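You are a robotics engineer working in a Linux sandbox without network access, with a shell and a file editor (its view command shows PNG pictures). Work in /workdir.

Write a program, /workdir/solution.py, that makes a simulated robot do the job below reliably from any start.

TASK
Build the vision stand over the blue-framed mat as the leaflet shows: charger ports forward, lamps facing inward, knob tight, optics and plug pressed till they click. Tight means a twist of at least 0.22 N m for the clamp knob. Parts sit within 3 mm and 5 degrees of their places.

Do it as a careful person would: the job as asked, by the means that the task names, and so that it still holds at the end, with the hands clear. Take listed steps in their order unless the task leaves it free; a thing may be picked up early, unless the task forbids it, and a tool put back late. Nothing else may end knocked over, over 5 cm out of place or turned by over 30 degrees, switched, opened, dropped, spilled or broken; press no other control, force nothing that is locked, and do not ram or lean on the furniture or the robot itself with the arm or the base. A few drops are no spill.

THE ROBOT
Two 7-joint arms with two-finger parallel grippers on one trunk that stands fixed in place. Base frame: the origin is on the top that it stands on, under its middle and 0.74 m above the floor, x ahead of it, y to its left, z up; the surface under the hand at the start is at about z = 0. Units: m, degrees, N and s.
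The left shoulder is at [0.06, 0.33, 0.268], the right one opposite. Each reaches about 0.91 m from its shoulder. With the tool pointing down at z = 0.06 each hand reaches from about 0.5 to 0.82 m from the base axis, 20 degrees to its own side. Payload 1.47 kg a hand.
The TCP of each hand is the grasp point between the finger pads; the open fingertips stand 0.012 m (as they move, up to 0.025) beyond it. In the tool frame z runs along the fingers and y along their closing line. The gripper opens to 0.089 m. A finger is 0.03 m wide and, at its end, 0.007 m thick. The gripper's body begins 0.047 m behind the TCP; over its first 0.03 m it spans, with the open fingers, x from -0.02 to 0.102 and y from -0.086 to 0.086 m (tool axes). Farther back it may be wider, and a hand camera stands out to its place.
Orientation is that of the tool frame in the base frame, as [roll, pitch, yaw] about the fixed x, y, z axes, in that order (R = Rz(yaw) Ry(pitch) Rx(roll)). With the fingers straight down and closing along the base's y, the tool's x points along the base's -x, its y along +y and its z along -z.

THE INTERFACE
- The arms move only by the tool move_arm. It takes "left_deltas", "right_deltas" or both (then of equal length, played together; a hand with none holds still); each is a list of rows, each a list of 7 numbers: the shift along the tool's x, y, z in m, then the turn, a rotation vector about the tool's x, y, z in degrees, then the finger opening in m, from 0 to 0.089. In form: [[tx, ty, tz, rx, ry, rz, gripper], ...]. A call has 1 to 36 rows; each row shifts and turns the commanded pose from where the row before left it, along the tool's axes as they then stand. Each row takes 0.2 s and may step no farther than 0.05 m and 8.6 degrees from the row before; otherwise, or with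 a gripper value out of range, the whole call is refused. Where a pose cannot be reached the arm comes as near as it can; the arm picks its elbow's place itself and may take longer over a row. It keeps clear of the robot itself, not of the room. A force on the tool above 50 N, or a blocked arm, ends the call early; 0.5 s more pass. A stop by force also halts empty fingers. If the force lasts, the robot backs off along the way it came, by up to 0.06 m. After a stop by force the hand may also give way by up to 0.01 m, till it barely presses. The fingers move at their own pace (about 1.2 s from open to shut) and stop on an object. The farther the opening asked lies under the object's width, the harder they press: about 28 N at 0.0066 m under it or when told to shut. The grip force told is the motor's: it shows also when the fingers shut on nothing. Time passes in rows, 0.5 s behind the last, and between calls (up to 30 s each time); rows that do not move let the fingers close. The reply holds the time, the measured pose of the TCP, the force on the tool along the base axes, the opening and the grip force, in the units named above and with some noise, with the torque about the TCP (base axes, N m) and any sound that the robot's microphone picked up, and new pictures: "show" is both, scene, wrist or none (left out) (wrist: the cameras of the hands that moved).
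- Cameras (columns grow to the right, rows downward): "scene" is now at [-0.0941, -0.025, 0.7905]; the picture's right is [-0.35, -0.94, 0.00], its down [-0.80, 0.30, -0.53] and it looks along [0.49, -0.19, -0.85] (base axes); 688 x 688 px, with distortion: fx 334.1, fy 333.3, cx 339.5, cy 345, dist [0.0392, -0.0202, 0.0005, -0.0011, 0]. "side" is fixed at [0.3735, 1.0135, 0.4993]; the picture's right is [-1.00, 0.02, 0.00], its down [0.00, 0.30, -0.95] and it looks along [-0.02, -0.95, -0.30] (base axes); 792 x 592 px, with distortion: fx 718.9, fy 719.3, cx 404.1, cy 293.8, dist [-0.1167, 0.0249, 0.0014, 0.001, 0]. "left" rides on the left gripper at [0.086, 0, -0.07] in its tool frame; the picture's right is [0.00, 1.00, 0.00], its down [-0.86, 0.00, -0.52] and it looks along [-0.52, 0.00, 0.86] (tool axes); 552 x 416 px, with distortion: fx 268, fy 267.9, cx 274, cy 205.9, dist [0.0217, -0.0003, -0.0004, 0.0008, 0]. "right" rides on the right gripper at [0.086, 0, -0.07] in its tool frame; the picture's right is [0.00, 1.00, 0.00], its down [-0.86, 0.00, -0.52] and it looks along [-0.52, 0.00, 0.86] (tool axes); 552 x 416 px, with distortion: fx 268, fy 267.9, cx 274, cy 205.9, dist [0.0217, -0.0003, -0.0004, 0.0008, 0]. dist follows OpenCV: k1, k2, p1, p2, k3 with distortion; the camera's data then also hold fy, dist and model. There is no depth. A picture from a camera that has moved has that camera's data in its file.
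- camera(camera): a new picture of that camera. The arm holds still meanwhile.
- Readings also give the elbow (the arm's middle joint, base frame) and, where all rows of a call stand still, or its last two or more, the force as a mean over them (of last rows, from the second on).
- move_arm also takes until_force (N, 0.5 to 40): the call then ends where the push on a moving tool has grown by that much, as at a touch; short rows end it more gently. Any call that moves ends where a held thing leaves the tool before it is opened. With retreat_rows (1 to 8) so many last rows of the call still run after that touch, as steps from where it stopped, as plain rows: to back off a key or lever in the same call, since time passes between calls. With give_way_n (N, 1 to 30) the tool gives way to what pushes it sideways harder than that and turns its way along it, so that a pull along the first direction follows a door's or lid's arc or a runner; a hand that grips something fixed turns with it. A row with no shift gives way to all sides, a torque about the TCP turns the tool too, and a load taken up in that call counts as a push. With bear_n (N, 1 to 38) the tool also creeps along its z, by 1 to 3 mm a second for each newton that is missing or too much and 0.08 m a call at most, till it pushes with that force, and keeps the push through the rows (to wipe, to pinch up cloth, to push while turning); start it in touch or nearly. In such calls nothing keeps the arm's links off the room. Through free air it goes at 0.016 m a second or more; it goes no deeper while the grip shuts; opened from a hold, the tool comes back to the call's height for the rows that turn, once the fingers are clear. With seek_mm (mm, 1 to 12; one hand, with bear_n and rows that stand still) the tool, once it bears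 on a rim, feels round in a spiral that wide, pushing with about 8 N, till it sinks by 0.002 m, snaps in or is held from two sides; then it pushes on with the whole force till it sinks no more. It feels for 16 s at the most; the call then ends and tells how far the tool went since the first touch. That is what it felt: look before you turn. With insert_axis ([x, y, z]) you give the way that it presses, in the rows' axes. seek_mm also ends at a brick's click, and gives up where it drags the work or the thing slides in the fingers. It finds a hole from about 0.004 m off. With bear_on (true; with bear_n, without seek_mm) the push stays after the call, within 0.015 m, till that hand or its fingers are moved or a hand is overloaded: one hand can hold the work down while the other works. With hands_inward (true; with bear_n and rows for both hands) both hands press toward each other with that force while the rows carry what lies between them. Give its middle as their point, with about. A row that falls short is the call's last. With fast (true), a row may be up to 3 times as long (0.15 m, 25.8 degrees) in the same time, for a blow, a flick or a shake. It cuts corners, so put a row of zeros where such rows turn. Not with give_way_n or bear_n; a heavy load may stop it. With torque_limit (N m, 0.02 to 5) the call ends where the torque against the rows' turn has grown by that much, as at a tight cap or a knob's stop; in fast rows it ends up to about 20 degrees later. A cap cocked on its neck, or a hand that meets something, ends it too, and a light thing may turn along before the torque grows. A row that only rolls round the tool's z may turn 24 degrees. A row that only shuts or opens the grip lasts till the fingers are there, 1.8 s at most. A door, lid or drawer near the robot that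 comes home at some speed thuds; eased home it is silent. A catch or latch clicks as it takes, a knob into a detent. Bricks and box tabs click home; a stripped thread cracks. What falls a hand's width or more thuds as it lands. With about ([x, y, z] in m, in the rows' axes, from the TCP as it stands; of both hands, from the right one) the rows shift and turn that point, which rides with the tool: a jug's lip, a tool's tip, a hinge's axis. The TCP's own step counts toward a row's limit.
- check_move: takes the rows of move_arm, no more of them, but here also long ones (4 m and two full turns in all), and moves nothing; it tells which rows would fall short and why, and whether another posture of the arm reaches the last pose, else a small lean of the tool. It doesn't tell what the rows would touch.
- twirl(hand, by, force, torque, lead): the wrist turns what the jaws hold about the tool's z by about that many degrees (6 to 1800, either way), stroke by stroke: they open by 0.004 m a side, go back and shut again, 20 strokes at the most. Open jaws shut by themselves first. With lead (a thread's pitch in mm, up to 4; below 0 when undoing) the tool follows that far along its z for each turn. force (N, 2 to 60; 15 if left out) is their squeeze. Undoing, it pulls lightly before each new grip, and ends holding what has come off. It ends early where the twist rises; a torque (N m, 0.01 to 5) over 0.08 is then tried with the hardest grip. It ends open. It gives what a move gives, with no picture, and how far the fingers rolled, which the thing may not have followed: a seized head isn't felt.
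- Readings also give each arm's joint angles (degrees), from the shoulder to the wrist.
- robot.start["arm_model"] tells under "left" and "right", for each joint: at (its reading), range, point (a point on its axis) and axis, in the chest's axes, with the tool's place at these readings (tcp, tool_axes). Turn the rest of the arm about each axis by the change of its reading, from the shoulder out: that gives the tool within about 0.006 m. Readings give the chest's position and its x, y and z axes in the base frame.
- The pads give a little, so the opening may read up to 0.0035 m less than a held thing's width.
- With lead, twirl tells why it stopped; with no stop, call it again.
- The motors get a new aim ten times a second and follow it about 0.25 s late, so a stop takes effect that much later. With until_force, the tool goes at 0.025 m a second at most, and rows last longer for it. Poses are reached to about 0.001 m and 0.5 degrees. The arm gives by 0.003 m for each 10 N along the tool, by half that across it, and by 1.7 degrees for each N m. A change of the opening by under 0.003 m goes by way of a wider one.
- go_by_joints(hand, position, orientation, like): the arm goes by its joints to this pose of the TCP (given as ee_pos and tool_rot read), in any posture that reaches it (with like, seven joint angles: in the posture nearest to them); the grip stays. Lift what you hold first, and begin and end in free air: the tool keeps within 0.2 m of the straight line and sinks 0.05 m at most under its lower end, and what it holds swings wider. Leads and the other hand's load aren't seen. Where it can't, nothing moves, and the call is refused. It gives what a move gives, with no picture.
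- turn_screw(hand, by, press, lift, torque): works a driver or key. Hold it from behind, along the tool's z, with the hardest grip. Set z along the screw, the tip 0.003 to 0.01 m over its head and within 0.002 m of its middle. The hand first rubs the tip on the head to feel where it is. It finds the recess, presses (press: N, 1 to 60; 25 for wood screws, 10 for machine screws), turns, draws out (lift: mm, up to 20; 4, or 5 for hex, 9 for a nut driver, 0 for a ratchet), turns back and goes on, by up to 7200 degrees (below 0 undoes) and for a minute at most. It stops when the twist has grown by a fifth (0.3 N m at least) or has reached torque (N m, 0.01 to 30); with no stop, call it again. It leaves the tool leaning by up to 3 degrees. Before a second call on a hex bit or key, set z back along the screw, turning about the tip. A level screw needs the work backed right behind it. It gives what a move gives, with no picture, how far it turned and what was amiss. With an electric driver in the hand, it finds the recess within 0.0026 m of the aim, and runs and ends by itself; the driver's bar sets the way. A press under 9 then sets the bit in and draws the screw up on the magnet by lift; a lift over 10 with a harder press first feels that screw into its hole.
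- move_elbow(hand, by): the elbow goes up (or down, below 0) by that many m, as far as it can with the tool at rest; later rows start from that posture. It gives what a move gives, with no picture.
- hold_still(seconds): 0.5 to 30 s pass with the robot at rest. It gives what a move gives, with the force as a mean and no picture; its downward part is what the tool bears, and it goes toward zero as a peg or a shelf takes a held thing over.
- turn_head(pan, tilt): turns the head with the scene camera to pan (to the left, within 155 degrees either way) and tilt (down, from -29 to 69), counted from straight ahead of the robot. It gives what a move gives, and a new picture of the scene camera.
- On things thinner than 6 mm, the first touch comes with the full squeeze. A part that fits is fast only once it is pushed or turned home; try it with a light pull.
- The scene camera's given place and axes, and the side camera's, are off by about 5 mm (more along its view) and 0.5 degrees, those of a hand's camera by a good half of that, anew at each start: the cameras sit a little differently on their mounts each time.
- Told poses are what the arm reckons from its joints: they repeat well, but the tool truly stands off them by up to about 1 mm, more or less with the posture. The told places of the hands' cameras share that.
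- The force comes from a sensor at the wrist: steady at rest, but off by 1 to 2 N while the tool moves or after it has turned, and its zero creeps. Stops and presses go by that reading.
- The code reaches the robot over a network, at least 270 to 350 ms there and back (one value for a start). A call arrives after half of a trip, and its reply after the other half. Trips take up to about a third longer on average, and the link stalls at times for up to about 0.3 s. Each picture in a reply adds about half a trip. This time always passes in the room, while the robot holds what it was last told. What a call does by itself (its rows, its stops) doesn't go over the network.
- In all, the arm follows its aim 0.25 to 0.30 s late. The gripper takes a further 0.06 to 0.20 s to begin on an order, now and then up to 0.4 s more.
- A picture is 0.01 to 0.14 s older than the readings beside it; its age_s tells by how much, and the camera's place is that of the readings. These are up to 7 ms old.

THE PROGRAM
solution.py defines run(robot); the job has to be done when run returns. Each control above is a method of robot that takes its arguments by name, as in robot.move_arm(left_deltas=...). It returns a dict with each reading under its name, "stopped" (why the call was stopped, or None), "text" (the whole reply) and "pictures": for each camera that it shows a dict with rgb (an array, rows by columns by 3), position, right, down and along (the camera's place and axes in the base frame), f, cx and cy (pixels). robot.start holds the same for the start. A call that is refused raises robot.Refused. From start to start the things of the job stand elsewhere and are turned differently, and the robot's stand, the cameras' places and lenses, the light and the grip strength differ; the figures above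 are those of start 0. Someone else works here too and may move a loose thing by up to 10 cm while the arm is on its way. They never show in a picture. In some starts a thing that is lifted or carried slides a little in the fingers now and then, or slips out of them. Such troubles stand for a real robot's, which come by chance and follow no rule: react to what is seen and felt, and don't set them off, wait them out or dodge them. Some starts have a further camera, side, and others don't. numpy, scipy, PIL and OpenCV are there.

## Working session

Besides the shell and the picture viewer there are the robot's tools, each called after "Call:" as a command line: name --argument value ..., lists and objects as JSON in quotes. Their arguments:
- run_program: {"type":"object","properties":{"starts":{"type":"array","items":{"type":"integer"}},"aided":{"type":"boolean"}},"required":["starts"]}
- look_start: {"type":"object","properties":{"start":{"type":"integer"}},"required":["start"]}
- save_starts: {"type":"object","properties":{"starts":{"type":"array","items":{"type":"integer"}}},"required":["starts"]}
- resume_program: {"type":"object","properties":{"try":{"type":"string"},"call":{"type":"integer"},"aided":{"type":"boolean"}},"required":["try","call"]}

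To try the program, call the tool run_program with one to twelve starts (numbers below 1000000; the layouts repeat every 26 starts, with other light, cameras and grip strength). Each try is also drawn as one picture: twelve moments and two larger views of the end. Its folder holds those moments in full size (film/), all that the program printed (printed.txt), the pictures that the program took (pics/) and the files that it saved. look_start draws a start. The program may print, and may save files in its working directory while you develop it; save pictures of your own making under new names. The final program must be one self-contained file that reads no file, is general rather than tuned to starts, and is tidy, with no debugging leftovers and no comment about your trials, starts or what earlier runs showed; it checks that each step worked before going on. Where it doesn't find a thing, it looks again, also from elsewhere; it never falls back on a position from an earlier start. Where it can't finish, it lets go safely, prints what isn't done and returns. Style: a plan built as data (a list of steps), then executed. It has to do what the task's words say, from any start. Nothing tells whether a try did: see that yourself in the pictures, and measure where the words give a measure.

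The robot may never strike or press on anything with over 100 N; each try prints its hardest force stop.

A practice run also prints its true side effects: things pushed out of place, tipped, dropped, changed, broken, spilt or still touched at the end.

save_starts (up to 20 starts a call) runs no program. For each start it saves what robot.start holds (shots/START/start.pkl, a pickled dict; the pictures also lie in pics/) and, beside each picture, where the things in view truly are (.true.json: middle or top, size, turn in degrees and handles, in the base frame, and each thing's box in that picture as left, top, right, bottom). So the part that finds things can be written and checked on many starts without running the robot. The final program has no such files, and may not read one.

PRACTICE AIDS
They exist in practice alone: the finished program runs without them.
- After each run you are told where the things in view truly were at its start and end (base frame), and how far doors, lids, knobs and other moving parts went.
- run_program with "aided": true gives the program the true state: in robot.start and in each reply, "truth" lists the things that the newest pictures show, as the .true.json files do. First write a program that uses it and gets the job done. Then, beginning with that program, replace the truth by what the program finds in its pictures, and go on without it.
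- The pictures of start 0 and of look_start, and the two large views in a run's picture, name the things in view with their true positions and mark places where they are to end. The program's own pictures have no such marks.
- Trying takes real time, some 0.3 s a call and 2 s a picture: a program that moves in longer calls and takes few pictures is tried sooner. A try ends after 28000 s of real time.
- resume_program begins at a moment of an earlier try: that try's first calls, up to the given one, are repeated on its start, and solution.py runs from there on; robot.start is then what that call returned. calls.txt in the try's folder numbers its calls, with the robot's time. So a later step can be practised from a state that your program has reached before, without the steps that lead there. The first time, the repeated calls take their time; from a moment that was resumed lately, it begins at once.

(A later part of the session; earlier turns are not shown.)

```bash
cd /workdir && cat src/00_geom.py src/10_kin.py src/20_shape.py src/30_robot.py src/35_parts.py src/36_kit.py
```

```text
import gc
import heapq
import itertools
from collections import Counter
from contextlib import contextmanager, suppress
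from dataclasses import dataclass, field, replace
from functools import cache, cached_property, lru_cache

import cv2
import numpy as np
from scipy import ndimage
from scipy.spatial import cKDTree
from scipy.spatial.transform import Rotation

MM = 1e-3
EX, EY, EZ = np.eye(3)


# ---------------------------------------------------------------- geometry
# A pose is a 4 x 4 matrix. Lengths are in metres and angles in degrees.

def pose(position=(0, 0, 0), rotation=None):
    T = np.eye(4)
    T[:3, 3] = position
    if rotation is not None:
        T[:3, :3] = rotation
    return T


def shift(x=0.0, y=0.0, z=0.0):
    return pose((x, y, z))


def turn(axis, angle):
    return pose(rotation=cv2.Rodrigues(np.radians(angle) * np.asarray(axis, float))[0])


def inverse(T):
    return pose(-T[:3, :3].T @ T[:3, 3], T[:3, :3].T)


def apply(T, points):
    return np.asarray(points) @ T[:3, :3].T + T[:3, 3]


def unit(v):
    return v / np.maximum(np.linalg.norm(v, axis=-1, keepdims=True), 1e-12)


def nudge(step):
    """The pose for a small step: a shift, then a rotation vector in radians."""
    return pose(step[:3], cv2.Rodrigues(np.asarray(step[3:6], float))[0])


def step_of(T):
    return np.r_[T[:3, 3], Rotation.from_matrix(T[:3, :3]).as_rotvec()]


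def apart(A, B):
    """Distance and angle between two poses."""
    step = step_of(inverse(A) @ B)
    return np.linalg.norm(step[:3]), np.degrees(np.linalg.norm(step[3:]))


def close(A, B, distance, angle):
    return bool(np.all(np.less(apart(A, B), (distance, angle))))


def angle_between(a, b):
    return np.degrees(np.arccos(np.clip(unit(a) @ unit(b), -1, 1)))


def heading(v):
    return np.degrees(np.arctan2(v[1], v[0]))


def wrap(angle):
    return (angle + 180) % 360 - 180


def lattice(low, high, cell):
    """Points at z = 0 on a square grid between two corners."""
    return np.mgrid[low[0]:high[0]:cell, low[1]:high[1]:cell, 0:1].reshape(3, -1).T


# ---------------------------------------------------------------- kinematics

def spin(axis, radians):
    """Rotation matrices about the y or z axis for an array of angles."""
    c, s = np.cos(radians), np.sin(radians)
    i, j = {'y': (2, 0), 'z': (0, 1)}[axis]
    R = np.zeros(np.shape(radians) + (3, 3))
    R[..., 3 - i - j, 3 - i - j] = 1
    R[..., i, i], R[..., j, j], R[..., j, i], R[..., i, j] = c, c, s, -s
    return R


def transposed(R):
    return np.swapaxes(R, -1, -2)


class Chain:
    """One arm's joints, which turn about z, y, z, y, z, y, z when it stands straight up."""

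    def __init__(self, model, chest):
        T, points, axes = np.eye(4), [], []
        for point, axis, at in zip(np.array(model['point']), np.array(model['axis']), model['at']):
            points.append(apply(T, point))
            axes.append(T[:3, :3] @ axis)
            T = T @ pose(point) @ turn(unit(axis), -at) @ pose(-point)
        self.shoulder = points[0] + chest
        self.upper = (points[3] - points[0]) * [1, 0, 1]
        self.fore = (points[5] - points[3]) * [1, 0, 1]
        self.hand = (apply(T, model['tcp']) - points[5]) * [1, 0, 1]
        self.tool = np.round(T[:3, :3] @ np.array(model['tool_axes']).T)
        self.sign = np.sign(np.sum(axes, axis=1))
        self.low, self.high = np.array(model['range']).T

    def frames(self, q):
        """Origins (n, 7, 3) and axes (n, 7, 3, 3) of the links; the last is the tool."""
        q = np.radians(np.atleast_2d(q) * self.sign)
        R, axes = np.eye(3), []
        for i, name in enumerate('zyzyzyz'):
            R = R @ spin(name, q[:, i])
            axes.append(R)
        axes[6] = R @ self.tool
        shoulder = np.broadcast_to(self.shoulder, (len(q), 3))
        elbow = shoulder + axes[2] @ self.upper
        wrist = elbow + axes[3] @ self.fore
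        tcp = wrist + axes[5] @ self.hand
        return np.stack([shoulder] * 3 + [elbow, wrist, wrist, tcp], 1), np.stack(axes, 1)

    def forward(self, q):
        origins, axes = self.frames(q)
        return pose(origins[0, 6], axes[0, 6])

    def postures(self, T, step=5.0, margin=1.0):
        """All joint angles (n, 7) that put the tool at T, sampled along the last joint."""
        q7 = np.radians(np.arange(-175 + step / 2, 175, step))
        R6 = T[:3, :3] @ self.tool.T @ spin('z', -q7)
        reach = T[:3, 3] - R6 @ self.hand - self.shoulder
        a, b = np.linalg.norm(self.upper), np.linalg.norm(self.fore)
        bend = (np.sum(reach ** 2, 1) - a * a - b * b) / (2 * a * b)
        q4 = (np.arccos(np.clip(bend, -1, 1)) + np.arctan2(*self.upper[::2])
              - np.arctan2(*self.fore[::2]))
        at4 = spin('y', -q4) @ self.upper + self.fore
        at6 = np.einsum('nji,nj->ni', R6, reach)
        sine = -at6[:, 1] / np.where(abs(at4[:, 0]) < 1e-9, 1e-9, at4[:, 0])
        ok = np.flatnonzero((abs(bend) < 0.995) & (abs(sine) < 1))
        q5 = np.r_[np.arcsin(sine[ok]), np.pi - np.arcsin(sine[ok])]
        q4, q7, R6, at4, at6 = (v[np.r_[ok, ok]] for v in (q4, q7, R6, at4, at6))
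        q6 = np.arctan2(at4[:, 0] * np.cos(q5), at4[:, 2]) - np.arctan2(at6[:, 0], at6[:, 2])
        R3 = R6 @ spin('y', -q6) @ spin('z', -q5) @ spin('y', -q4)
        q1 = np.arctan2(R3[:, 1, 2], R3[:, 0, 2])
        q2 = np.arccos(np.clip(R3[:, 2, 2], -1, 1))
        q3 = np.arctan2(R3[:, 2, 1], -R3[:, 2, 0])
        q = np.r_[np.c_[q1, q2, q3, q4, q5, q6, q7],
                  np.c_[q1 + np.pi, -q2, q3 + np.pi, q4, q5, q6, q7]]
        q = wrap(np.degrees(q)) * self.sign
        q[:, 3] %= 360
        return q[np.all((q > self.low + margin) & (q < self.high - margin), 1)]

    def follow(self, q, T):
        """The joints after the tool has gone to T with the least joint motion, or None."""
        q = np.array(q, float)
        for _ in range(40):
            origins, axes = self.frames(q)
            origins, axes = origins[0], axes[0]
            error = np.r_[T[:3, 3] - origins[6], 0.3 * cv2.Rodrigues(T[:3, :3] @ axes[6].T)[0][:, 0]]
            size = np.linalg.norm(error)
            if size < 2e-4:
                return q
            about = axes[np.arange(7), :, [2, 1, 2, 1, 2, 1, 2]] * self.sign[:, None]
            J = np.c_[np.cross(about, origins[6] - origins), 0.3 * about].T
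            error *= min(1, 0.03 / size)
            for _ in range(2):
                change = np.degrees(J.T @ np.linalg.solve(J @ J.T + 1e-5 * np.eye(6), error))
                blocked = (q + change < self.low + 0.5) | (q + change > self.high - 0.5)
                if not blocked.any():
                    break
                J[:, blocked] = 0
            q = np.clip(q + change, self.low + 0.5, self.high - 0.5)
        return None


# ---------------------------------------------------------------- shapes

class Prism:
    """An upright prism on a rounded rectangle, given in mm. One without a colour is a hole."""

    def __init__(self, size, bottom, top, colour=None, at=(0, 0), corner=0.0):
        self.half = np.array(size) * MM / 2
        self.bottom, self.top = bottom * MM, top * MM
        self.colour = colour
        self.at = np.array(at) * MM
        self.corner = corner * MM

    def distance(self, x, y, z):
        """Signed distance from the surface, below zero inside."""
        dx = abs(x - self.at[0]) - (self.half[0] - self.corner)
        dy = abs(y - self.at[1]) - (self.half[1] - self.corner)
        side = self.join(dx, dy) - self.corner
        return self.join(side, np.maximum(self.bottom - z, z - self.top))

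    def holds(self, points):
        return self.distance(*points.T) < 1e-5

    @staticmethod
    def join(a, b):
        return np.sqrt(np.maximum(a, 0) ** 2 + np.maximum(b, 0) ** 2) + np.minimum(np.maximum(a, b), 0)

    def corners(self):
        """For each corner, counterclockwise: the middle of its rounding and the normals beside it."""
        normals = [EX, EY, -EX, -EY, EX]
        return [(np.r_[self.at + (a + b)[:2] * (self.half - self.corner), 0], a, b)
                for a, b in itertools.pairwise(normals)]

    def outline(self, spacing):
        """Points round the section at z = 0, and their normals."""
        points, normals, corners = [], [], self.corners()
        for (middle, a, b), (following, _, _) in zip(corners, corners[1:] + corners[:1]):
            arc = spaced(0, np.pi / 2, self.corner * np.pi / 2, spacing)[:, None]
            line = spaced(0, 1, np.linalg.norm(following - middle), spacing)[:, None]
            normals += [a * np.cos(arc) + b * np.sin(arc), b + 0 * line]
            points += [middle + 0 * arc, middle + (following - middle) * line]
        normals = np.vstack(normals)
        return np.vstack(points) + self.corner * normals, normals

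    def heights(self, spacing):
        return spaced(self.bottom, self.top, self.top - self.bottom, spacing)

    def surface(self, spacing):
        """Points on all faces, and their normals."""
        ring, outward = self.outline(spacing)
        grid = np.array(list(itertools.product(*(spaced(-h, h, 2 * h, spacing) for h in self.half))))
        grid = grid + self.at
        cap = np.c_[grid, 0 * grid[:, 0]][self.distance(*grid.T, (self.bottom + self.top) / 2) < 0]
        faces = [(ring + z * EZ, outward) for z in self.heights(spacing)]
        faces += [(cap + self.top * EZ, EZ + 0 * cap), (cap + self.bottom * EZ, -EZ + 0 * cap)]
        return map(np.vstack, zip(*faces))

    def creases(self, spacing):
        """Points on the sharp edges, and the normals of the two faces that meet there."""
        ring, outward = self.outline(spacing)
        side = 1 if self.colour else -1
        edges = [(ring + z * EZ, side * outward, cap + 0 * ring)
                 for z, cap in ((self.top, EZ), (self.bottom, -EZ))]
        if not self.corner:
            up = self.heights(spacing)[:, None] * EZ
            edges += [(middle + up, side * a + 0 * up, side * b + 0 * up)
                      for middle, a, b in self.corners()]
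        return map(np.vstack, zip(*edges))

    def flanks(self, eye, spacing):
        """Points where lines of sight graze the rounded corners, and their normals."""
        found = [(np.zeros((0, 3)), np.zeros((0, 3)))]
        up = self.heights(spacing)[:, None] * EZ
        for middle, a, b in self.corners():
            way = (eye - middle)[:2]
            if np.hypot(*way) > self.corner:
                for side in (1, -1):
                    angle = np.arctan2(way[1], way[0]) + side * np.arccos(self.corner / np.hypot(*way))
                    normal = np.array([np.cos(angle), np.sin(angle), 0])
                    if normal @ a > 0 and normal @ b >= 0:
                        found.append((middle + self.corner * normal + up, normal + 0 * up))
        return map(np.vstack, zip(*found))


def rod(diameter, bottom, top, colour=None, at=(0, 0)):
    return Prism((diameter, diameter), bottom, top, colour, at, diameter / 2)


def spaced(first, last, length, spacing):
    """The middles of the equal pieces, no longer than spacing, that a stretch is cut into."""
    count = int(np.ceil(length / spacing - 1e-6))
    return first + (last - first) * (np.arange(count) + 0.5) / max(count, 1)


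class Shape:
    """A body made by adding prisms and cutting holes, in the order given. Prints colour what lies in them."""

    def __init__(self, *prisms, prints=(), spacing=2.0):
        self.prisms, self.prints = prisms, prints
        self.spacing = spacing * MM
        solid = [p for p in prisms if p.colour]
        self.low = np.min([np.r_[p.at - p.half, p.bottom] for p in solid], 0)
        self.high = np.max([np.r_[p.at + p.half, p.top] for p in solid], 0)
        self.middle = (self.low + self.high) / 2
        self.radius = np.linalg.norm(self.high - self.low) / 2

    def distance(self, points):
        x, y, z = np.ascontiguousarray(np.moveaxis(points, -1, 0))
        nearest = np.inf
        for prism in self.prisms:
            d = prism.distance(x, y, z)
            nearest = np.minimum(nearest, d) if prism.colour else np.maximum(nearest, -d)
        return nearest

    @cached_property
    def skin(self):
        """Points on the outside, their normals and their colours."""
        pieces = []
        for prism in self.prisms:
            points, normals = prism.surface(self.spacing)
            normals = normals if prism.colour else -normals
            bare = ((self.distance(points + 2e-5 * normals) > 0)
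                    & (self.distance(points - 2e-5 * normals) < 0))
            pieces.append((points[bare], normals[bare], np.full(bare.sum(), prism.colour or 'any')))
        points, normals, colours = map(np.concatenate, zip(*pieces))
        for prism in self.prints:
            colours = np.where(prism.holds(points), prism.colour, colours)
        return points, normals, colours

    @cached_property
    def creases(self):
        """Points on the outside edges, the normals of both faces, and the colours."""
        pieces = []
        for prism in self.prisms:
            points, a, b = prism.creases(self.spacing)
            bare = ((self.distance(points + 2e-5 * (a + b)) > 0)
                    | (self.distance(points + 2e-5 * (a - b)) > 0))
            bare &= self.distance(points - 2e-5 * (a + b)) < 0
            pieces.append((points[bare], a[bare], b[bare], np.full(bare.sum(), prism.colour or 'any')))
        return tuple(map(np.concatenate, zip(*pieces)))

    @cached_property
    def cloud(self):
        """Points all over the outside, for clearance checks."""
        return np.r_[thinned(self.skin[0], 4 * MM), thinned(self.creases[0], 3 * MM)]

    def edges(self, eye):
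        """The edges seen from a point: points, tangents, which of them bound a face, and the colours."""
        points, a, b, colours = self.creases
        sees_a, sees_b = (np.sum((eye - points) * n, 1) > 0 for n in (a, b))
        seen = sees_a | sees_b
        pieces = [(points[seen], np.cross(a, b)[seen], (sees_a != sees_b)[seen], colours[seen])]
        for prism in self.prisms:
            if prism.colour and prism.corner and prism.top - prism.bottom > MM:
                points, _ = prism.flanks(eye, self.spacing)
                pieces.append((points, EZ + 0 * points, np.ones(len(points), bool), np.full(len(points), prism.colour)))
        pieces = list(map(np.concatenate, zip(*pieces)))
        seen = ~self.hides(pieces[0], eye)
        return [piece[seen] for piece in pieces]

    def hides(self, points, eye, margin=-0.1 * MM):
        """Which of the points this body, grown by the margin, hides from the eye."""
        way = eye - points + 1e-12
        ends = (np.array([self.low - margin, self.high + margin])[:, None] - points) / way
        first, last = np.maximum(ends.min(0).max(1), 0), np.minimum(ends.max(0).min(1), 1)
        hidden = last > first
        if hidden.any():
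            along = first[hidden, None] + (last - first)[hidden, None] * np.linspace(0.1, 1, 20) ** 1.5
            samples = points[hidden, None] + along[..., None] * way[hidden, None]
            hidden[hidden] = self.distance(samples).min(1) < margin
        return hidden


def thinned(points, cell):
    """One point for each cube of that size."""
    return points[np.unique(np.round(points / cell), axis=0, return_index=True)[1]]


@dataclass(eq=False)
class Body:
    """A shape at a pose."""
    shape: Shape
    T: np.ndarray

    @property
    def middle(self):
        return apply(self.T, self.shape.middle)

    @property
    def cloud(self):
        return apply(self.T, self.shape.cloud)

    def distance(self, points):
        return self.shape.distance(apply(inverse(self.T), points))

    def hides(self, points, eye, margin=-0.1 * MM):
        back = inverse(self.T)
        return self.shape.hides(apply(back, points), apply(back, eye), margin)

    def beside(self, bodies, reach):
        """Those of the other bodies that may come within that reach of this one."""
        return [body for body in bodies
                if body is not self and body.distance(self.middle[None])[0] < self.shape.radius + reach]


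# ---------------------------------------------------------------- the robot's own shape

OPEN = 0.089
DOWN = pose(rotation=np.diag([-1.0, 1.0, -1.0]))
HAND_CAMERA = shift(0.086, 0, -0.0695) @ turn(EY, -31.16) @ turn(EZ, 90)
PAD_WIDTH, PAD_LENGTH, PAD_THICKNESS = 30.5, 41, 7

# Capsules along the arm: link, both ends in that link's axes, radius; mm.
LIMBS = [
    (0, (0, 0, -230), (0, 0, 0), 50), (0, (0, 0, 0), (0, 65, 0), 46),
    (1, (0, 68, 0), (0, 68, 105), 44), (1, (0, 68, 105), (0, 0, 105), 44),
    (1, (0, 0, 105), (0, 0, 215), 44),
    (2, (0, 0, 215), (52, 0, 293), 43), (2, (52, 0, 293), (52, -62, 293), 42),
    (3, (0, -66, 0), (-78, -66, 60), 40), (3, (-78, -66, 60), (-78, 0, 60), 40),
    (3, (-78, 0, 60), (-78, 0, 185), 40),
    (4, (0, 0, -157), (0, -52, -85), 31), (4, (0, -52, -85), (0, -50, 0), 35),
    (5, (0, -30, 0), (0, 0, 0), 38), (5, (0, 0, 0), (-76, 0, 0), 38),
    (5, (-76, 0, -12), (-76, 0, 90), 40),
    (6, (2, -16, -125), (5, -24, -70), 34), (6, (2, 16, -125), (5, 24, -70), 34),
    (6, (-35, 0, -110), (-35, 0, -90), 21), (6, (55, 0, -108), (91, 0, -83), 20),
]
MAST_POLE = ((-15, 0, 90), (-160, 0, 740), 25)
HEAD = ((-160, 0, 740), (-130, 0, 800), 90)
MAST_FOOT = Shape(rod(104, 0, 40, 'any', (-16, 0)), Prism((80, 68), 40, 72, 'any', (-16, 0)),
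                  Prism((190, 54), 72, 92, 'any', (-23, 0)), spacing=4)
ARM_FOOT = Shape(rod(128, 0, 12, 'any'), rod(100, 12, 170, 'any'),
                 Prism((60, 56), 12, 50, 'any', (-70, 0)), spacing=4)


def beads(first, last, radius):
    """A capsule given in mm, as spheres (n, 4)."""
    count = 1 + int(np.ceil(np.linalg.norm(np.subtract(last, first)) / (0.8 * radius)))
    return np.linspace((*first, radius), (*last, radius), count) * MM


MAST_BEADS = np.r_[beads(*MAST_POLE), beads(*HEAD)]
LIMB_BEADS = np.vstack([beads(*limb[1:]) for limb in LIMBS])
LIMB_LINKS = np.concatenate([[limb[0]] * len(beads(*limb[1:])) for limb in LIMBS])


def tip_reach(width):
    """How far the fingertips stand beyond the TCP; they swing forward as they close."""
    link, inset = 55 * MM, 9 * MM
    ahead = np.sqrt(link ** 2 - (np.array([width, OPEN]) / 2 - inset) ** 2)
    return 12 * MM + ahead[0] - ahead[1]


def finger_prisms(width):
    """Both pads, then the fingers' backs and their links, in the tool's axes."""
    half, tip = width / MM / 2, tip_reach(width) / MM
    # Width, from and to how far behind the tip, from and to how far out of the pad's face.
    pieces = [(PAD_WIDTH, 0, PAD_LENGTH, 0, PAD_THICKNESS), (18, 10, 42, 6, 14), (26, 40, 54, 0, 20),
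              (28, 50, 62, -10, 28), (14, 58, 70, 5, 36), (14, 66, 92, 10, 48 - half / 7)]
    return [Prism((across, outer - inner), tip - back, tip - front, 'dark',
                  (0, side * (half + (inner + outer) / 2)))
            for across, front, back, inner, outer in pieces for side in (1, -1)]


@lru_cache(40)
def fingers_shape(width):
    return Shape(*finger_prisms(width))


@lru_cache(40)
def gripper_shape(width):
    return Shape(*finger_prisms(width),
                 Prism((54, 108), -85, -46, 'any', (6, 0), 12), Prism((74, 104), -155, -85, 'any', corner=20),
                 Prism((28, 32), -122, -79, 'any', (-37, 0)), Prism((38, 30), -102, -63, 'any', (91, 0)),
                 Prism((40, 14), -128, -88, 'any', (56, 0)), spacing=5)


# ---------------------------------------------------------------- the kit

DECK = 16 * MM
PEG_HOLES = {'black': (62, -62), 'yellow': (62, 62), 'green': (-62, -62), 'red': (-62, 62)}
PLATE = Shape(
    Prism((239.6, 219.6), -16, -0.5, 'grey', (25, 0), 5),
    Prism((112, 112), -0.2, 0, 'blue'), Prism((68, 68), -0.2, 0),
    *(rod(20.8, -0.2, 0, colour, at) for colour, at in PEG_HOLES.items()),
    *(rod(9, -13, 0, at=at) for at in PEG_HOLES.values()),
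    Prism((17.2, 11.2), -13, -0.5, at=(0, 93)), Prism((17.2, 11.2), -13, -0.5, at=(0, -93)),
    Prism((47.6, 53.6), -0.5, 41.5, 'dark', (113, 0)), Prism((31, 31), -0.5, 40, at=(113, 0)),
    Prism((34, 34), 39.5, 41.5, at=(113, 0)),
    rod(6, -0.5, 4.5, 'any', (18, 0)), rod(6, -0.5, 4.5, 'any', (-18, 0)), spacing=3)

# The furniture of the workplace, in the base plate's frame: x away from the robot, origin on the mat.
LEAFLET = Shape(Prism((310, 420), -30, 0, 'any'), spacing=5)
RACK = Shape(Prism((240, 88), 0, 14, 'any', corner=5), spacing=4)
FURNITURE = [
    (RACK, shift(-0.005, 0.19, -DECK)),
    (LEAFLET, shift(0.202, 0, -DECK) @ turn(EY, -60.5) @ shift(0.155)),
    (Shape(Prism((60, 400), 0, 130, 'any'), spacing=8), shift(0.335, 0, -DECK)),
    (Shape(Prism((130, 300), 0, 60, 'any', (-120, 50)), Prism((180, 400), 0, 70, 'any'),
           Prism((130, 360), 0, 180, 'any', (20, 20)), Prism((80, 360), 0, 320, 'any', (50, 20)), spacing=8),
     shift(0.3, 0.59, -DECK)),
]
WALL = shift(0.403) @ turn(EY, -90)
BERTH = np.array([-0.012, 0, 0.008])  # Kept from the leaflets, on top of the usual gaps, when passing them.
TABLE_LOW, TABLE_HIGH = np.array([-0.39, -0.335]), np.array([0.39, 0.48])


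@dataclass(eq=False)
class Kind:
    """A kind of part. Its shape stands on z = 0, turned as it is in the finished stand."""
    name: str
    colour: str
    sides: int  # In how many turns about its upright axis it is the same; 0 if it is round.
    handle: Prism  # Where the pads may bear on it.
    shape: Shape

    @cached_property
    def patch(self):
        """The points that show the kind's colour."""
        points, normals, colours = self.shape.skin
        return points[(colours == self.colour) & (normals[:, 2] > -0.5)]

    def attitudes(self, tilts):
        """Rotations that cover the ways in which the part can lie at these tilts."""
        step = 15 if self.shape.radius > 0.035 else 30
        period = 360 // self.sides if self.sides else 1
        return np.array([turn(EZ, yaw) @ turn(EY, tilt) @ turn(EZ, roll) for tilt in tilts
                         for yaw in range(0, 360 if tilt % 180 else period, step)
                         for roll in range(0, period if tilt % 180 else 1, 30)])


PEGS = {colour: Kind(f'{colour} peg', colour, 0, rod(16, 12, 29.5), Shape(
    rod(8, 0, 12, 'grey'), rod(16, 12, 29.5, colour), spacing=1.5)) for colour in PEG_HOLES}
NEST = Kind('part nest', 'dark', 2, Prism((62, 60), 0, 16), Shape(
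    Prism((62, 60), 0, 16, 'dark'), Prism((53, 55), 8, 16), rod(8.2, 0, 8, at=(18, 0)), rod(8.2, 0, 8, at=(-18, 0))))
CHARGER = Kind('charger', 'white', 1, Prism((50, 52), 4, 30, corner=7), Shape(
    Prism((50, 52), 0, 4, 'grey', corner=7), Prism((50, 52), 4, 26.5, 'blue', corner=7),
    Prism((50, 52), 26.5, 30, 'white', corner=7),
    prints=[Prism((6, 30), 29, 31, 'print', (3, 0)), Prism((4, 16), 29, 31, 'print', (-7, 0)),
            *(Prism((2, 8), 6, 21, 'print', (-25, y)) for y in (-10, 10))]))
LAMP_WINDOW = Prism((47, 0.4), 43.7, 60.3, 'grey', (0, 7.9))
LAMP = Kind('side lamp', 'orange', 1, Prism((54, 16), 40.3, 63.7, corner=1.5), Shape(
    Prism((16, 10), 0, 12, 'any'), Prism((20, 13.6), 12, 40.6, 'dark', corner=1),
    Prism((53.8, 15.6), 40.6, 63.3, 'orange', corner=1.5), LAMP_WINDOW, prints=[LAMP_WINDOW]))
COLUMN = Kind('column', 'line', 4, Prism((30, 30), 100, 129.7), Shape(
    Prism((30, 30), 0, 129.7, 'grey'), Prism((30.2, 6), 2, 128, 'line'), Prism((6, 30.2), 2, 128, 'line'),
    Prism((20, 20), 129.7, 146.5, 'grey'), rod(7.6, 146.5, 168.5, 'any')))
BOOM = Kind('camera arm', 'blue', 1, Prism((40, 39.4), 0, 11.2, at=(-40, 0)), Shape(
    Prism((65.4, 65.4), 0, 11.2, 'blue', (-113, 0)), Prism((61, 39.2), 0, 11.2, 'blue', (-50, 0)),
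    Prism((39.4, 39.4), 0, 18.2, 'blue'), rod(51.6, 0, 11.2, at=(-113, 0)), rod(12.4, 0, 11.2, at=(-48, 0)),
    Prism((21.8, 21.8), 0, 18.2)))
COLLAR = Kind('clamp collar', 'brass', 0, rod(26, 0, 10), Shape(
    rod(26, 0, 10, 'brass'), rod(9.2, 0, 10), rod(12.6, 0, 1), rod(12.6, 9, 10), spacing=1.5))
KNOB = Kind('clamp knob', 'red', 0, rod(34, 5, 22), Shape(
    rod(28, 0, 5, 'red'), rod(34, 5, 22, 'red'), rod(8.6, 0, 22), spacing=1.5))
PIN = Kind('purple pin', 'purple', 0, rod(17, 16, 37.5), Shape(
    rod(12, 0, 16, 'brass'), rod(17, 16, 24, 'purple'), rod(17, 24, 29, 'brass'), rod(17, 29, 37.5, 'purple'),
    spacing=1.5))
RING = Kind('ring light', 'white', 0, rod(58, 15.5, 27), Shape(
    rod(50, 0, 15.5, 'grey'), rod(58, 15.5, 18.5, 'grey'), rod(58, 18.5, 24, 'dark'), rod(58, 24, 27, 'white'),
    rod(31, 0, 27)))
LENS = Kind('lens', 'dark', 0, rod(36, 22, 36), Shape(
    rod(30, 0, 12, 'dark'), rod(30, 12, 14.5, 'grey'), rod(30, 14.5, 22, 'dark'), rod(36, 22, 36, 'dark'),
    rod(25, 36, 41.7, 'grey')))
CAMERA = Kind('camera', 'yellow', 0, rod(44, 6, 37), Shape(
    rod(44, 0, 6, 'dark'), rod(44, 6, 14, 'yellow'), rod(44, 14, 18, 'dark'), rod(44, 18, 37, 'yellow'),
    rod(11.5, 25, 37), rod(26, 0, 6)))
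PLUG = Kind('radio plug', 'green', 0, rod(14, 19, 33), Shape(
    rod(10, 0, 9, 'grey'), rod(16, 9, 19, 'grey'), rod(14, 19, 33, 'green'), rod(10.4, 33, 35, 'green'), spacing=1.5))
# The kinds whose outline does not tell which way round they are.
TWO_FACED = NEST, CHARGER, LAMP
# The kinds that make up the stack at the end of the camera arm.
OPTICS = RING, LENS, CAMERA, PLUG


# ---------------------------------------------------------------- the plan

@dataclass(eq=False)
class Step:
    """One step of the leaflet: a part goes straight down to its seat on its host."""
    kind: Kind
    host: Kind | None  # None is the base plate.
    seat: tuple  # x, y and z in mm, then the turn in degrees, in the host's frame.
    depth: float  # How many mm above its seat the part can first meet the host.
    finish: str = 'rest'


PLAN = [
    *(Step(PEGS[colour], None, (*hole, -12, 0), 12) for colour, hole in PEG_HOLES.items()),
    Step(NEST, None, (0, 0, 0, 0), 4.5),
    Step(CHARGER, NEST, (0, 0, 8, 0), 8),
    Step(LAMP, None, (0, 93, -12, 180), 12),
    Step(LAMP, None, (0, -93, -12, 0), 12),
    Step(COLUMN, None, (113, 0, 0, 0), 41.5),
    Step(BOOM, COLUMN, (0, 0, 130, 0), 17),
    Step(COLLAR, COLUMN, (0, 0, 149, 0), 20),
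    Step(KNOB, COLUMN, (0, 0, 159, 0), 10, 'screw'),
    Step(PIN, BOOM, (-48, 0, -4, 0), 16, 'click'),
    Step(RING, BOOM, (-113, 0, -4.7, 0), 15.5, 'click'),
    Step(LENS, RING, (0, 0, 5, 0), 22, 'click'),
    Step(CAMERA, LENS, (0, 0, 36, 0), 6, 'click'),
    Step(PLUG, CAMERA, (0, 0, 28, 0), 9, 'click'),
]
KIT = [step.kind for step in PLAN]
```

Call:
run_program --starts '[25,52,53,54,56,57]' --aided true

```text
start 25: the program ran to its end; ended at 2453 s after 898 calls; force stops 0; side effects: none; picture: runs/032_start25/film.png
truly, at the start (base frame, m): corner peg middle [0.364, 0.168, 0.015], turned 88.0 degrees; corner peg middle [0.105, -0.077, 0.015], turned 115.0 degrees; corner peg middle [0.189, -0.228, 0.015], turned -48.0 degrees; corner peg middle [0.319, 0.024, 0.008], turned -172.0 degrees; side lamp middle [0.105, 0.157, 0.032], turned 146.0 degrees; side lamp middle [0.145, 0.072, 0.032], turned -168.0 degrees; part nest middle [0.179, -0.117, 0.008], turned 154.0 degrees; demo charger middle [0.278, -0.377, 0.015], turned 178.0 degrees; column middle [0.34, -0.398, 0.085], turned -1.0 degrees; camera arm middle [0.411, -0.309, 0.01], turned -88.0 degrees; clamp collar middle [0.473, 0.108, 0.005], turned -41.0 degrees; clamp knob middle [0.197, 0.013, 0.011], turned 130.0 degrees; ring light middle [0.268, -0.28, 0.014], turned 110.0 degrees; lens middle [0.506, -0.421, 0.021], turned 161.0 degrees; camera middle [0.092, -0.135, 0.019], turned 67.0 degrees; radio plug middle [0.459, 0.178, 0.018], turned 177.0 degrees
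truly, at the end (base frame, m): corner peg middle [0.364, 0.168, 0.015], turned 88.0 degrees; corner peg middle [0.105, -0.077, 0.015], turned 115.0 degrees; corner peg middle [0.189, -0.228, 0.015], turned -48.0 degrees; corner peg middle [0.319, 0.024, 0.008], turned -172.0 degrees; side lamp middle [0.105, 0.157, 0.032], turned 146.0 degrees; side lamp middle [0.145, 0.072, 0.032], turned -168.0 degrees; part nest middle [0.179, -0.117, 0.008], turned 154.0 degrees; demo charger middle [0.278, -0.377, 0.015], turned 178.0 degrees; column middle [0.34, -0.398, 0.085], turned -1.0 degrees; camera arm middle [0.411, -0.309, 0.01], turned -88.0 degrees; clamp collar middle [0.473, 0.108, 0.005], turned -41.0 degrees; clamp knob middle [0.197, 0.013, 0.011], turned 130.0 degrees; ring light middle [0.268, -0.28, 0.014], turned 110.0 degrees; lens middle [0.506, -0.421, 0.021], turned 161.0 degrees; camera middle [0.092, -0.135, 0.019], turned 67.0 degrees; radio plug middle [0.459, 0.178, 0.018], turned 177.0 degrees
Stopping: the black peg could not be fitted.
Not done: black peg, yellow peg, green peg, red peg, part nest, charger, side lamp, side lamp, column, camera arm, clamp collar, clamp knob, purple pin, ring light, lens, camera, radio plug.
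2221 1765 cpu 354 MB 587 13:34:01

start 52: the program ran to its end; ended at 1675 s after 626 calls; force stops 0; side effects: none; picture: runs/032_start52/film.png
truly, at the start (base frame, m): corner peg middle [0.483, -0.05, 0.008], turned -5.0 degrees; corner peg middle [0.107, -0.099, 0.015], turned 7.0 degrees; corner peg middle [0.494, -0.174, 0.015], turned 38.0 degrees; corner peg middle [0.124, -0.24, 0.015], turned 175.0 degrees; side lamp middle [0.161, 0.027, 0.032], turned -69.0 degrees; side lamp middle [0.189, -0.263, 0.032], turned 74.0 degrees; part nest middle [0.313, -0.375, 0.008], turned 85.0 degrees; demo charger middle [0.264, -0.462, 0.015], turned -38.0 degrees; column middle [0.508, -0.463, 0.085], turned -66.0 degrees; camera arm middle [0.444, -0.38, 0.01], turned -90.0 degrees; clamp collar middle [0.502, -0.004, 0.005], turned -19.0 degrees; clamp knob middle [0.427, 0.069, 0.011], turned 0.0 degrees; ring light middle [0.417, -0.49, 0.014], turned -71.0 degrees; lens middle [0.136, -0.399, 0.021], turned -124.0 degrees; camera middle [0.196, -0.126, 0.019], turned 54.0 degrees; radio plug middle [0.581, 0.073, 0.018], turned -50.0 degrees
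truly, at the end (base frame, m): corner peg middle [0.273, -0.143, 0.019], turned 64.0 degrees; corner peg middle [0.273, -0.267, 0.019], turned 99.0 degrees; corner peg middle [0.397, -0.143, 0.019], turned 32.0 degrees; corner peg middle [0.397, -0.267, 0.019], turned 28.0 degrees; side lamp middle [0.335, -0.112, 0.036], turned -90.0 degrees; side lamp middle [0.335, -0.298, 0.036], turned 90.0 degrees; part nest middle [0.335, -0.205, 0.024], turned 90.0 degrees; demo charger middle [0.336, -0.205, 0.039], turned -90.0 degrees; column middle [0.447, -0.205, 0.101], turned -90.0 degrees; camera arm middle [0.384, -0.205, 0.155], turned -89.0 degrees; clamp collar middle [0.447, -0.205, 0.17], turned 140.0 degrees; clamp knob middle [0.447, -0.204, 0.186], turned -57.0 degrees; ring light middle [0.334, -0.205, 0.155], turned -7.0 degrees; lens middle [0.334, -0.205, 0.167], turned 87.0 degrees; camera middle [0.333, -0.205, 0.201], turned 105.0 degrees; radio plug middle [0.334, -0.205, 0.228], turned 135.0 degrees
The vision stand is built.
1663 1391 cpu 175 MB 457 13:24:42

start 53: the program ran to its end; ended at 1776 s after 629 calls; force stops 0; side effects: none; picture: runs/032_start53/film.png
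truly, at the start (base frame, m): corner peg middle [0.165, -0.06, 0.015], turned -1.0 degrees; corner peg middle [0.225, 0.207, 0.015], turned -110.0 degrees; corner peg middle [0.335, 0.077, 0.015], turned 151.0 degrees; corner peg middle [0.399, -0.18, 0.008], turned 24.0 degrees; side lamp middle [0.292, 0.199, 0.032], turned 157.0 degrees; side lamp middle [0.298, 0.109, 0.036], turned -90.0 degrees; part nest middle [0.098, 0.02, 0.008], turned 172.0 degrees; demo charger middle [0.065, -0.217, 0.015], turned -63.0 degrees; column middle [0.204, -0.212, 0.085], turned -108.0 degrees; camera arm middle [0.394, -0.23, 0.01], turned -90.0 degrees; clamp collar middle [0.444, 0.15, 0.005], turned -129.0 degrees; clamp knob middle [0.354, 0.208, 0.011], turned 3.0 degrees; ring light middle [0.095, -0.106, 0.014], turned 138.0 degrees; lens middle [0.301, -0.32, 0.021], turned -29.0 degrees; camera middle [0.191, -0.305, 0.019], turned -142.0 degrees; radio plug middle [0.104, 0.193, 0.018], turned -41.0 degrees
truly, at the end (base frame, m): corner peg middle [0.223, 0.007, 0.019], turned 85.0 degrees; corner peg middle [0.223, -0.117, 0.019], turned -16.0 degrees; corner peg middle [0.347, 0.007, 0.019], turned -18.0 degrees; corner peg middle [0.347, -0.117, 0.019], turned -79.0 degrees; side lamp middle [0.285, -0.148, 0.036], turned 90.0 degrees; side lamp middle [0.285, 0.038, 0.036], turned -90.0 degrees; part nest middle [0.285, -0.055, 0.024], turned -90.0 degrees; demo charger middle [0.284, -0.054, 0.039], turned -90.0 degrees; column middle [0.397, -0.055, 0.101], turned -180.0 degrees; camera arm middle [0.334, -0.055, 0.155], turned -90.0 degrees; clamp collar middle [0.397, -0.055, 0.17], turned -105.0 degrees; clamp knob middle [0.397, -0.055, 0.186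], turned -63.0 degrees; ring light middle [0.284, -0.055, 0.155], turned 75.0 degrees; lens middle [0.284, -0.055, 0.167], turned -92.0 degrees; camera middle [0.284, -0.055, 0.201], turned -52.0 degrees; radio plug middle [0.283, -0.055, 0.228], turned 41.0 degrees
The vision stand is built.
1813 1459 cpu 248 MB 508 13:27:14

start 54: the program ran to its end; ended at 2326 s after 848 calls; force stops 0; side effects: none; picture: runs/032_start54/film.png
truly, at the start (base frame, m): corner peg middle [0.412, -0.174, 0.008], turned 168.0 degrees; corner peg middle [0.33, -0.058, 0.015], turned -147.0 degrees; corner peg middle [0.214, -0.362, 0.008], turned 87.0 degrees; corner peg middle [0.121, -0.133, 0.015], turned -63.0 degrees; side lamp middle [0.497, -0.144, 0.032], turned -27.0 degrees; side lamp middle [0.191, -0.191, 0.032], turned -79.0 degrees; part nest middle [0.076, -0.552, 0.008], turned 120.0 degrees; demo charger middle [0.222, -0.488, 0.015], turned -71.0 degrees; column middle [0.41, -0.594, 0.085], turned 91.0 degrees; camera arm middle [0.444, -0.48, 0.01], turned -90.0 degrees; clamp collar middle [0.466, -0.051, 0.005], turned -126.0 degrees; clamp knob middle [0.535, -0.018, 0.011], turned 79.0 degrees; ring light middle [0.614, -0.579, 0.014], turned 170.0 degrees; lens middle [0.316, -0.553, 0.021], turned -72.0 degrees; camera middle [0.11, -0.42, 0.019], turned 88.0 degrees; radio plug middle [0.177, -0.319, 0.018], turned 9.0 degrees
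truly, at the end (base frame, m): corner peg middle [0.273, -0.243, 0.019], turned 173.0 degrees; corner peg middle [0.273, -0.367, 0.019], turned 116.0 degrees; corner peg middle [0.397, -0.243, 0.019], turned 45.0 degrees; corner peg middle [0.397, -0.367, 0.019], turned -68.0 degrees; side lamp middle [0.335, -0.212, 0.036], turned -90.0 degrees; side lamp middle [0.335, -0.398, 0.036], turned 90.0 degrees; part nest middle [0.335, -0.305, 0.024], turned 90.0 degrees; demo charger middle [0.335, -0.306, 0.039], turned -90.0 degrees; column middle [0.448, -0.305, 0.101], turned 0.0 degrees; camera arm middle [0.384, -0.305, 0.155], turned -90.0 degrees; clamp collar middle [0.447, -0.305, 0.17], turned 0.0 degrees; clamp knob middle [0.447, -0.305, 0.186], turned 173.0 degrees; ring light middle [0.334, -0.305, 0.155], turned -161.0 degrees; lens middle [0.334, -0.305, 0.167], turned 8.0 degrees; camera middle [0.334, -0.305, 0.201], turned -22.0 degrees; radio plug middle [0.333, -0.305, 0.228], turned 91.0 degrees
The vision stand is built.
2266 1877 cpu 287 MB 605 13:34:45

start 56: the program ran to its end; ended at 1916 s after 729 calls; force stops 0; side effects: none; picture: runs/032_start56/film.png
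truly, at the start (base frame, m): corner peg middle [0.214, -0.195, 0.015], turned 137.0 degrees; corner peg middle [0.219, 0.067, 0.008], turned -178.0 degrees; corner peg middle [0.47, 0.034, 0.015], turned -61.0 degrees; corner peg middle [0.427, 0.047, 0.015], turned -142.0 degrees; side lamp middle [0.135, -0.109, 0.032], turned -158.0 degrees; side lamp middle [0.495, -0.049, 0.032], turned 19.0 degrees; part nest middle [0.204, -0.379, 0.008], turned -124.0 degrees; demo charger middle [0.057, -0.463, 0.015], turned 124.0 degrees; column middle [0.319, -0.403, 0.085], turned -26.0 degrees; camera arm middle [0.432, -0.445, 0.01], turned -16.0 degrees; clamp collar middle [0.499, -0.245, 0.005], turned 12.0 degrees; clamp knob middle [0.265, 0.057, 0.011], turned -158.0 degrees; ring light middle [0.185, -0.255, 0.014], turned -177.0 degrees; lens middle [0.613, -0.48, 0.021], turned 122.0 degrees; camera middle [0.212, -0.116, 0.019], turned 76.0 degrees; radio plug middle [0.193, 0.139, 0.018], turned -5.0 degrees
truly, at the end (base frame, m): corner peg middle [0.273, -0.143, 0.019], turned 2.0 degrees; corner peg middle [0.273, -0.267, 0.019], turned 119.0 degrees; corner peg middle [0.397, -0.143, 0.019], turned -3.0 degrees; corner peg middle [0.397, -0.267, 0.019], turned -179.0 degrees; side lamp middle [0.335, -0.112, 0.036], turned -90.0 degrees; side lamp middle [0.335, -0.298, 0.036], turned 90.0 degrees; part nest middle [0.335, -0.205, 0.024], turned -90.0 degrees; demo charger middle [0.334, -0.205, 0.039], turned -90.0 degrees; column middle [0.447, -0.205, 0.101], turned -90.0 degrees; camera arm middle [0.384, -0.206, 0.155], turned -90.0 degrees; clamp collar middle [0.447, -0.206, 0.17], turned -16.0 degrees; clamp knob middle [0.447, -0.206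, 0.186], turned -122.0 degrees; ring light middle [0.334, -0.205, 0.155], turned -73.0 degrees; lens middle [0.334, -0.206, 0.167], turned -165.0 degrees; camera middle [0.334, -0.206, 0.201], turned 165.0 degrees; radio plug middle [0.333, -0.206, 0.229], turned -95.0 degrees
The vision stand is built.
1806 1492 cpu 205 MB 480 13:27:20

start 57: the program ran to its end; ended at 3854 s after 1386 calls; force stops 0; side effects: none; picture: runs/032_start57/film.png
truly, at the start (base frame, m): corner peg middle [0.226, 0.208, 0.008], turned -59.0 degrees; corner peg middle [0.258, 0.074, 0.008], turned -1.0 degrees; corner peg middle [0.166, -0.083, 0.015], turned 18.0 degrees; corner peg middle [0.171, 0.073, 0.015], turned 99.0 degrees; side lamp middle [0.303, 0.218, 0.015], turned -2.0 degrees; side lamp middle [0.225, -0.155, 0.032], turned 96.0 degrees; part nest middle [0.187, -0.284, 0.008], turned 87.0 degrees; demo charger middle [0.134, -0.192, 0.015], turned -111.0 degrees; column middle [0.363, -0.297, 0.085], turned 63.0 degrees; camera arm middle [0.434, -0.22, 0.01], turned -85.0 degrees; clamp collar middle [0.543, 0.274, 0.005], turned 177.0 degrees; clamp knob middle [0.463, 0.206, 0.011], turned -27.0 degrees; ring light middle [0.591, -0.344, 0.014], turned 151.0 degrees; lens middle [0.3, -0.215, 0.021], turned 165.0 degrees; camera middle [0.122, -0.017, 0.019], turned 118.0 degrees; radio plug middle [0.277, 0.214, 0.008], turned -7.0 degrees
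truly, at the end (base frame, m): corner peg middle [0.273, 0.007, 0.019], turned 123.0 degrees; corner peg middle [0.273, -0.117, 0.019], turned 62.0 degrees; corner peg middle [0.397, 0.007, 0.019], turned 53.0 degrees; corner peg middle [0.395, -0.115, 0.026], turned -79.0 degrees; side lamp middle [0.335, -0.148, 0.036], turned 89.0 degrees; side lamp middle [0.335, 0.038, 0.036], turned -90.0 degrees; part nest middle [0.335, -0.055, 0.024], turned 90.0 degrees; demo charger middle [0.336, -0.055, 0.039], turned -90.0 degrees; column middle [0.447, -0.055, 0.101], turned 90.0 degrees; camera arm middle [0.384, -0.055, 0.155], turned -90.0 degrees; clamp collar middle [0.446, -0.055, 0.17], turned -51.0 degrees; clamp knob middle [0.447, -0.055, 0.186], turned 75.0 degrees; ring light middle [0.334, -0.056, 0.154], turned -89.0 degrees; lens middle [0.334, -0.056, 0.167], turned -53.0 degrees; camera middle [0.333, -0.056, 0.201], turned 99.0 degrees; radio plug middle [0.333, -0.055, 0.229], turned -3.0 degrees
The vision stand is built.
3256 2584 cpu 560 MB 788 13:51:27
```

```bash
cd /workdir && cat ev.sh tr.sh lg.sh; ./ev.sh 032_start25 1 9999 | head -70
```

```text
#!/bin/bash
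# ev.sh run from to : events only
awk -v a=$2 -v b=$3 'NR>=a&&NR<=b{print NR": "$0}' runs/$1/log.txt | grep -E "^[0-9]+: (STEP|TROUBLE|found|study|seated|FAILED|DROP|width|oriented${4:+|$4})" | sed "s/np.float64//g; s/array//g; s/  */ /g; s/; the commanded pose.*//; s/\(\.[0-9][0-9][0-9]\)[0-9]*/\1/g" | cut -c1-${W:-190}
#!/bin/bash
# tr.sh run pattern before after
grep -v "^    pic" runs/$1/log.txt | grep -E -B${3:-5} -A${4:-5} "$2" | sed "s/np.float64//g; s/array//g; s/  */ /g; s/'insert_axis': \[[^]]*\]//; s/move_arm //; s/stops so far: [^N]*N//; s/; the commanded pose.*//; s/go_by_joints/J/; s/ M \[[^]]*\]//; s/{'show': 'wrist'}/PIC/; s/(the readings are from after the stop)//; s/, approached as far as the arm can//; s/the force on the tool changed by as much as was asked/touch/" | cut -c1-${W:-260}
#!/bin/bash
# lg.sh run from-pattern [to-pattern]
sed -n "/$2/,/${3:-^STEP}/p" runs/$1/log.txt | sed "s/np.float64//g; s/  */ /g; s/'insert_axis': \[[^]]*\]//; s/move_arm //; s/stops so far: [^N]*N//; s/; the commanded pose.*//; s/go_by_joints/J/; s/\(\.[0-9]\)[0-9]*\([] ].* F \)/\1\2/" | grep -v "^ pic" | cut -c1-${W:-330}
93: found 18 [('camera', (0.75), ([ 91., -134., 18.]), 0), ('clamp collar', (0.71), ([473., 109., 5.]), 0), ('part nest', (0.68), ([ 179., -116., 7.]), 0), ('clamp knob', (0.68), ([197., 15.
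107: study black peg 4 [(0.29), (0.33)] [ 0.02 105.09] 90 [332.01 36.28 15.66] ('TRUE', [0.319, 0.024, 0.008], -172.0, 90, [-0.002, 0.017])
108: STEP black peg 17.5 left 0 Pinch 0 90.277 [12.5 0. 4. ] Spare None 90 90 MB389
121: TROUBLE the black peg is not where it was
136: found 4 [('black peg', (0.23), ([ 399., -164., 18.]), 0)]
149: study black peg 4 [(0.25)] [0. 0.] 0 [ 399.7 -165. 18.27] ('TRUE', [0.319, 0.024, 0.008], -172.0, 90, [-0.002, 0.017])
192: found 11 []
193: TROUBLE the black peg is not to be found
207: found 4 [('black peg', (0.22), ([ 400., -166., 19.]), 1)]
220: study black peg 4 [(0.24)] [0. 0.] 1 [ 399.7 -165.56 18.03] ('TRUE', [0.319, 0.024, 0.008], -172.0, 90, [-0.002, 0.017])
263: found 11 [('black peg', (0.26), ([ 395., -167., 17.]), 0)]
276: study black peg 4 [(0.24)] [0. 0.] 0 [ 397.25 -168.2 16.81] ('TRUE', [0.319, 0.024, 0.008], -172.0, 90, [-0.002, 0.017])
277: STEP black peg 1.2 left 0 Grasp 0 90 [0. 0. 4.] Seat 0.0 0 0 MB523
289: width -9.2
290: TROUBLE the fingers missed the black peg
306: found 4 [('black peg', (0.23), ([ 261., -282., 15.]), 0)]
323: study black peg 4 [(0.23), (0.22)] [ 0. 13.99] 14 [ 262.53 -280.06 14.62] ('TRUE', [0.189, -0.228, 0.015], -48.0, 0, [0.0, 0.03])
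366: found 11 [('black peg', (0.28), ([ 395., -167., 17.]), 0)]
379: study black peg 4 [(0.24)] [0. 0.] 0 [ 399.32 -165.55 17.13] ('TRUE', [0.319, 0.024, 0.008], -172.0, 90, [-0.002, 0.017])
380: STEP black peg 1.8 right 0 Grasp 0 90 [0. 0. 4.] Seat 0.0 0 0 MB537
392: width -9.6
393: TROUBLE the fingers missed the black peg
415: found 4 [('black peg', (0.23), ([ 275., -280., 15.]), 0)]
431: study black peg 4 [(0.32), (0.28)] [0. 0.] 0 [ 275.54 -276.5 14.68] ('TRUE', [0.189, -0.228, 0.015], -48.0, 0, [0.0, 0.03])
474: found 11 [('black peg', (0.26), ([ 395., -167., 17.]), 0)]
487: study black peg 4 [(0.0)] [0.01 0. ] 0 [ 396.52 -168.56 11.88] ('TRUE', [0.319, 0.024, 0.008], -172.0, 90, [-0.002, 0.017])
488: TROUBLE the black peg is not to be found
501: found 4 [('black peg', (0.24), ([ 334., -195., 18.]), 0)]
514: study black peg 4 [(0.24), (0.22)] [0. 0.] 0 [ 334.97 -196.89 17.92] ('TRUE', [0.189, -0.228, 0.015], -48.0, 0, [0.0, 0.03])
557: found 11 [('black peg', (0.25), ([ 396., -167., 18.]), 0)]
570: study black peg 4 [(0.21)] [0. 0.] 0 [ 399.48 -165.67 18.03] ('TRUE', [0.319, 0.024, 0.008], -172.0, 90, [-0.002, 0.017])
571: STEP black peg 1.0 left 0 Grasp 0 270 [0. 0. 4.] Seat 0.0 0 0 MB546
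588: width -9.6
589: TROUBLE the fingers missed the black peg
605: found 4 [('black peg', (0.23), ([ 261., -274., 15.]), 0)]
622: study black peg 4 [(0.2), (0.29)] [ 0.01 48.77] 49 [ 270.34 -278.04 11.74] ('TRUE', [0.189, -0.228, 0.015], -48.0, 0, [0.0, 0.03])
665: found 11 [('black peg', (0.27), ([ 396., -167., 18.]), 0)]
678: study black peg 4 [(0.24)] [0. 0.] 0 [ 399.42 -165.58 17.89] ('TRUE', [0.319, 0.024, 0.008], -172.0, 90, [-0.002, 0.017])
679: STEP black peg 1.8 right 0 Grasp 0 270 [0. 0. 4.] Seat 0.0 0 0 MB530
691: width -9.6
692: TROUBLE the fingers missed the black peg
714: found 4 [('black peg', (0.23), ([ 400., -166., 19.]), 0)]
727: study black peg 4 [(0.24)] [0. 0.] 0 [ 399.84 -165.87 18.9 ] ('TRUE', [0.319, 0.024, 0.008], -172.0, 90, [-0.002, 0.017])
770: found 11 [('black peg', (0.25), ([ 395., -167., 18.]), 0)]
783: study black peg 4 [(0.19)] [0. 0.] 0 [ 397.52 -168.51 18.58] ('TRUE', [0.319, 0.024, 0.008], -172.0, 90, [-0.002, 0.017])
784: TROUBLE the black peg is not to be found
797: found 4 [('black peg', (0.24), ([ 334., -195., 18.]), 0)]
814: study black peg 4 [(0.2)] [0. 0.] 0 [ 335.35 -195.17 18.06] ('TRUE', [0.189, -0.228, 0.015], -48.0, 0, [0.0, 0.03])
865: found 11 []
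866: TROUBLE the black peg is not to be found
879: found 4 [('black peg', (0.32), ([ 264., -272., 15.]), 0)]
892: study black peg 4 [(0.22), (0.27)] [0. 0.] 0 [ 261.75 -273.28 14.72] ('TRUE', [0.189, -0.228, 0.015], -48.0, 0, [0.0, 0.03])
943: found 11 [('black peg', (0.22), ([ 396., -167., 18.]), 0)]
956: study black peg 4 [(0.07)] [0.01 0. ] 0 [ 399.83 -165.25 13.67] ('TRUE', [0.319, 0.024, 0.008], -172.0, 90, [-0.002, 0.017])
957: TROUBLE the black peg is not to be found
970: found 4 [('black peg', (0.26), ([ 399., -165., 19.]), 0)]
983: study black peg 4 [(0.27)] [0. 0.] 0 [ 399.24 -165.61 16.54] ('TRUE', [0.319, 0.024, 0.008], -172.0, 90, [-0.002, 0.017])
1026: found 11 [('black peg', (0.26), ([ 396., -167., 17.]), 0)]
1039: study black peg 4 [(0.24)] [0. 0.] 0 [ 399.3 -165.68 18. ] ('TRUE', [0.319, 0.024, 0.008], -172.0, 90, [-0.002, 0.017])
1040: STEP black peg 1.1 left 0 Grasp 0 120 [0. 0. 4.] Seat 0.0 0 0 MB527
1056: width -10.8
1057: TROUBLE the fingers missed the black peg
1073: found 4 [('black peg', (0.24), ([ 400., -165., 19.]), 0)]
1086: study black peg 4 [(0.24)] [0. 0.] 0 [ 399.79 -165.61 18.6 ] ('TRUE', [0.319, 0.024, 0.008], -172.0, 90, [-0.002, 0.017])
1129: found 11 [('black peg', (0.24), ([ 395., -167., 17.]), 0)]
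1142: study black peg 4 [(0.19)] [0. 0.] 0 [ 397.07 -168.53 18.6 ] ('TRUE', [0.319, 0.024, 0.008], -172.0, 90, [-0.002, 0.017])
1143: TROUBLE the black peg is not to be found
1156: found 4 [('black peg', (0.24), ([ 334., -195., 18.]), 0)]
1173: study black peg 4 [(0.26), (0.24)] [0. 0.] 0 [ 334.7 -197.35 17.76] ('TRUE', [0.189, -0.228, 0.015], -48.0, 0, [0.0, 0.03])
1216: found 11 [('black peg', (0.25), ([217., 385., 15.]), 0)]
```

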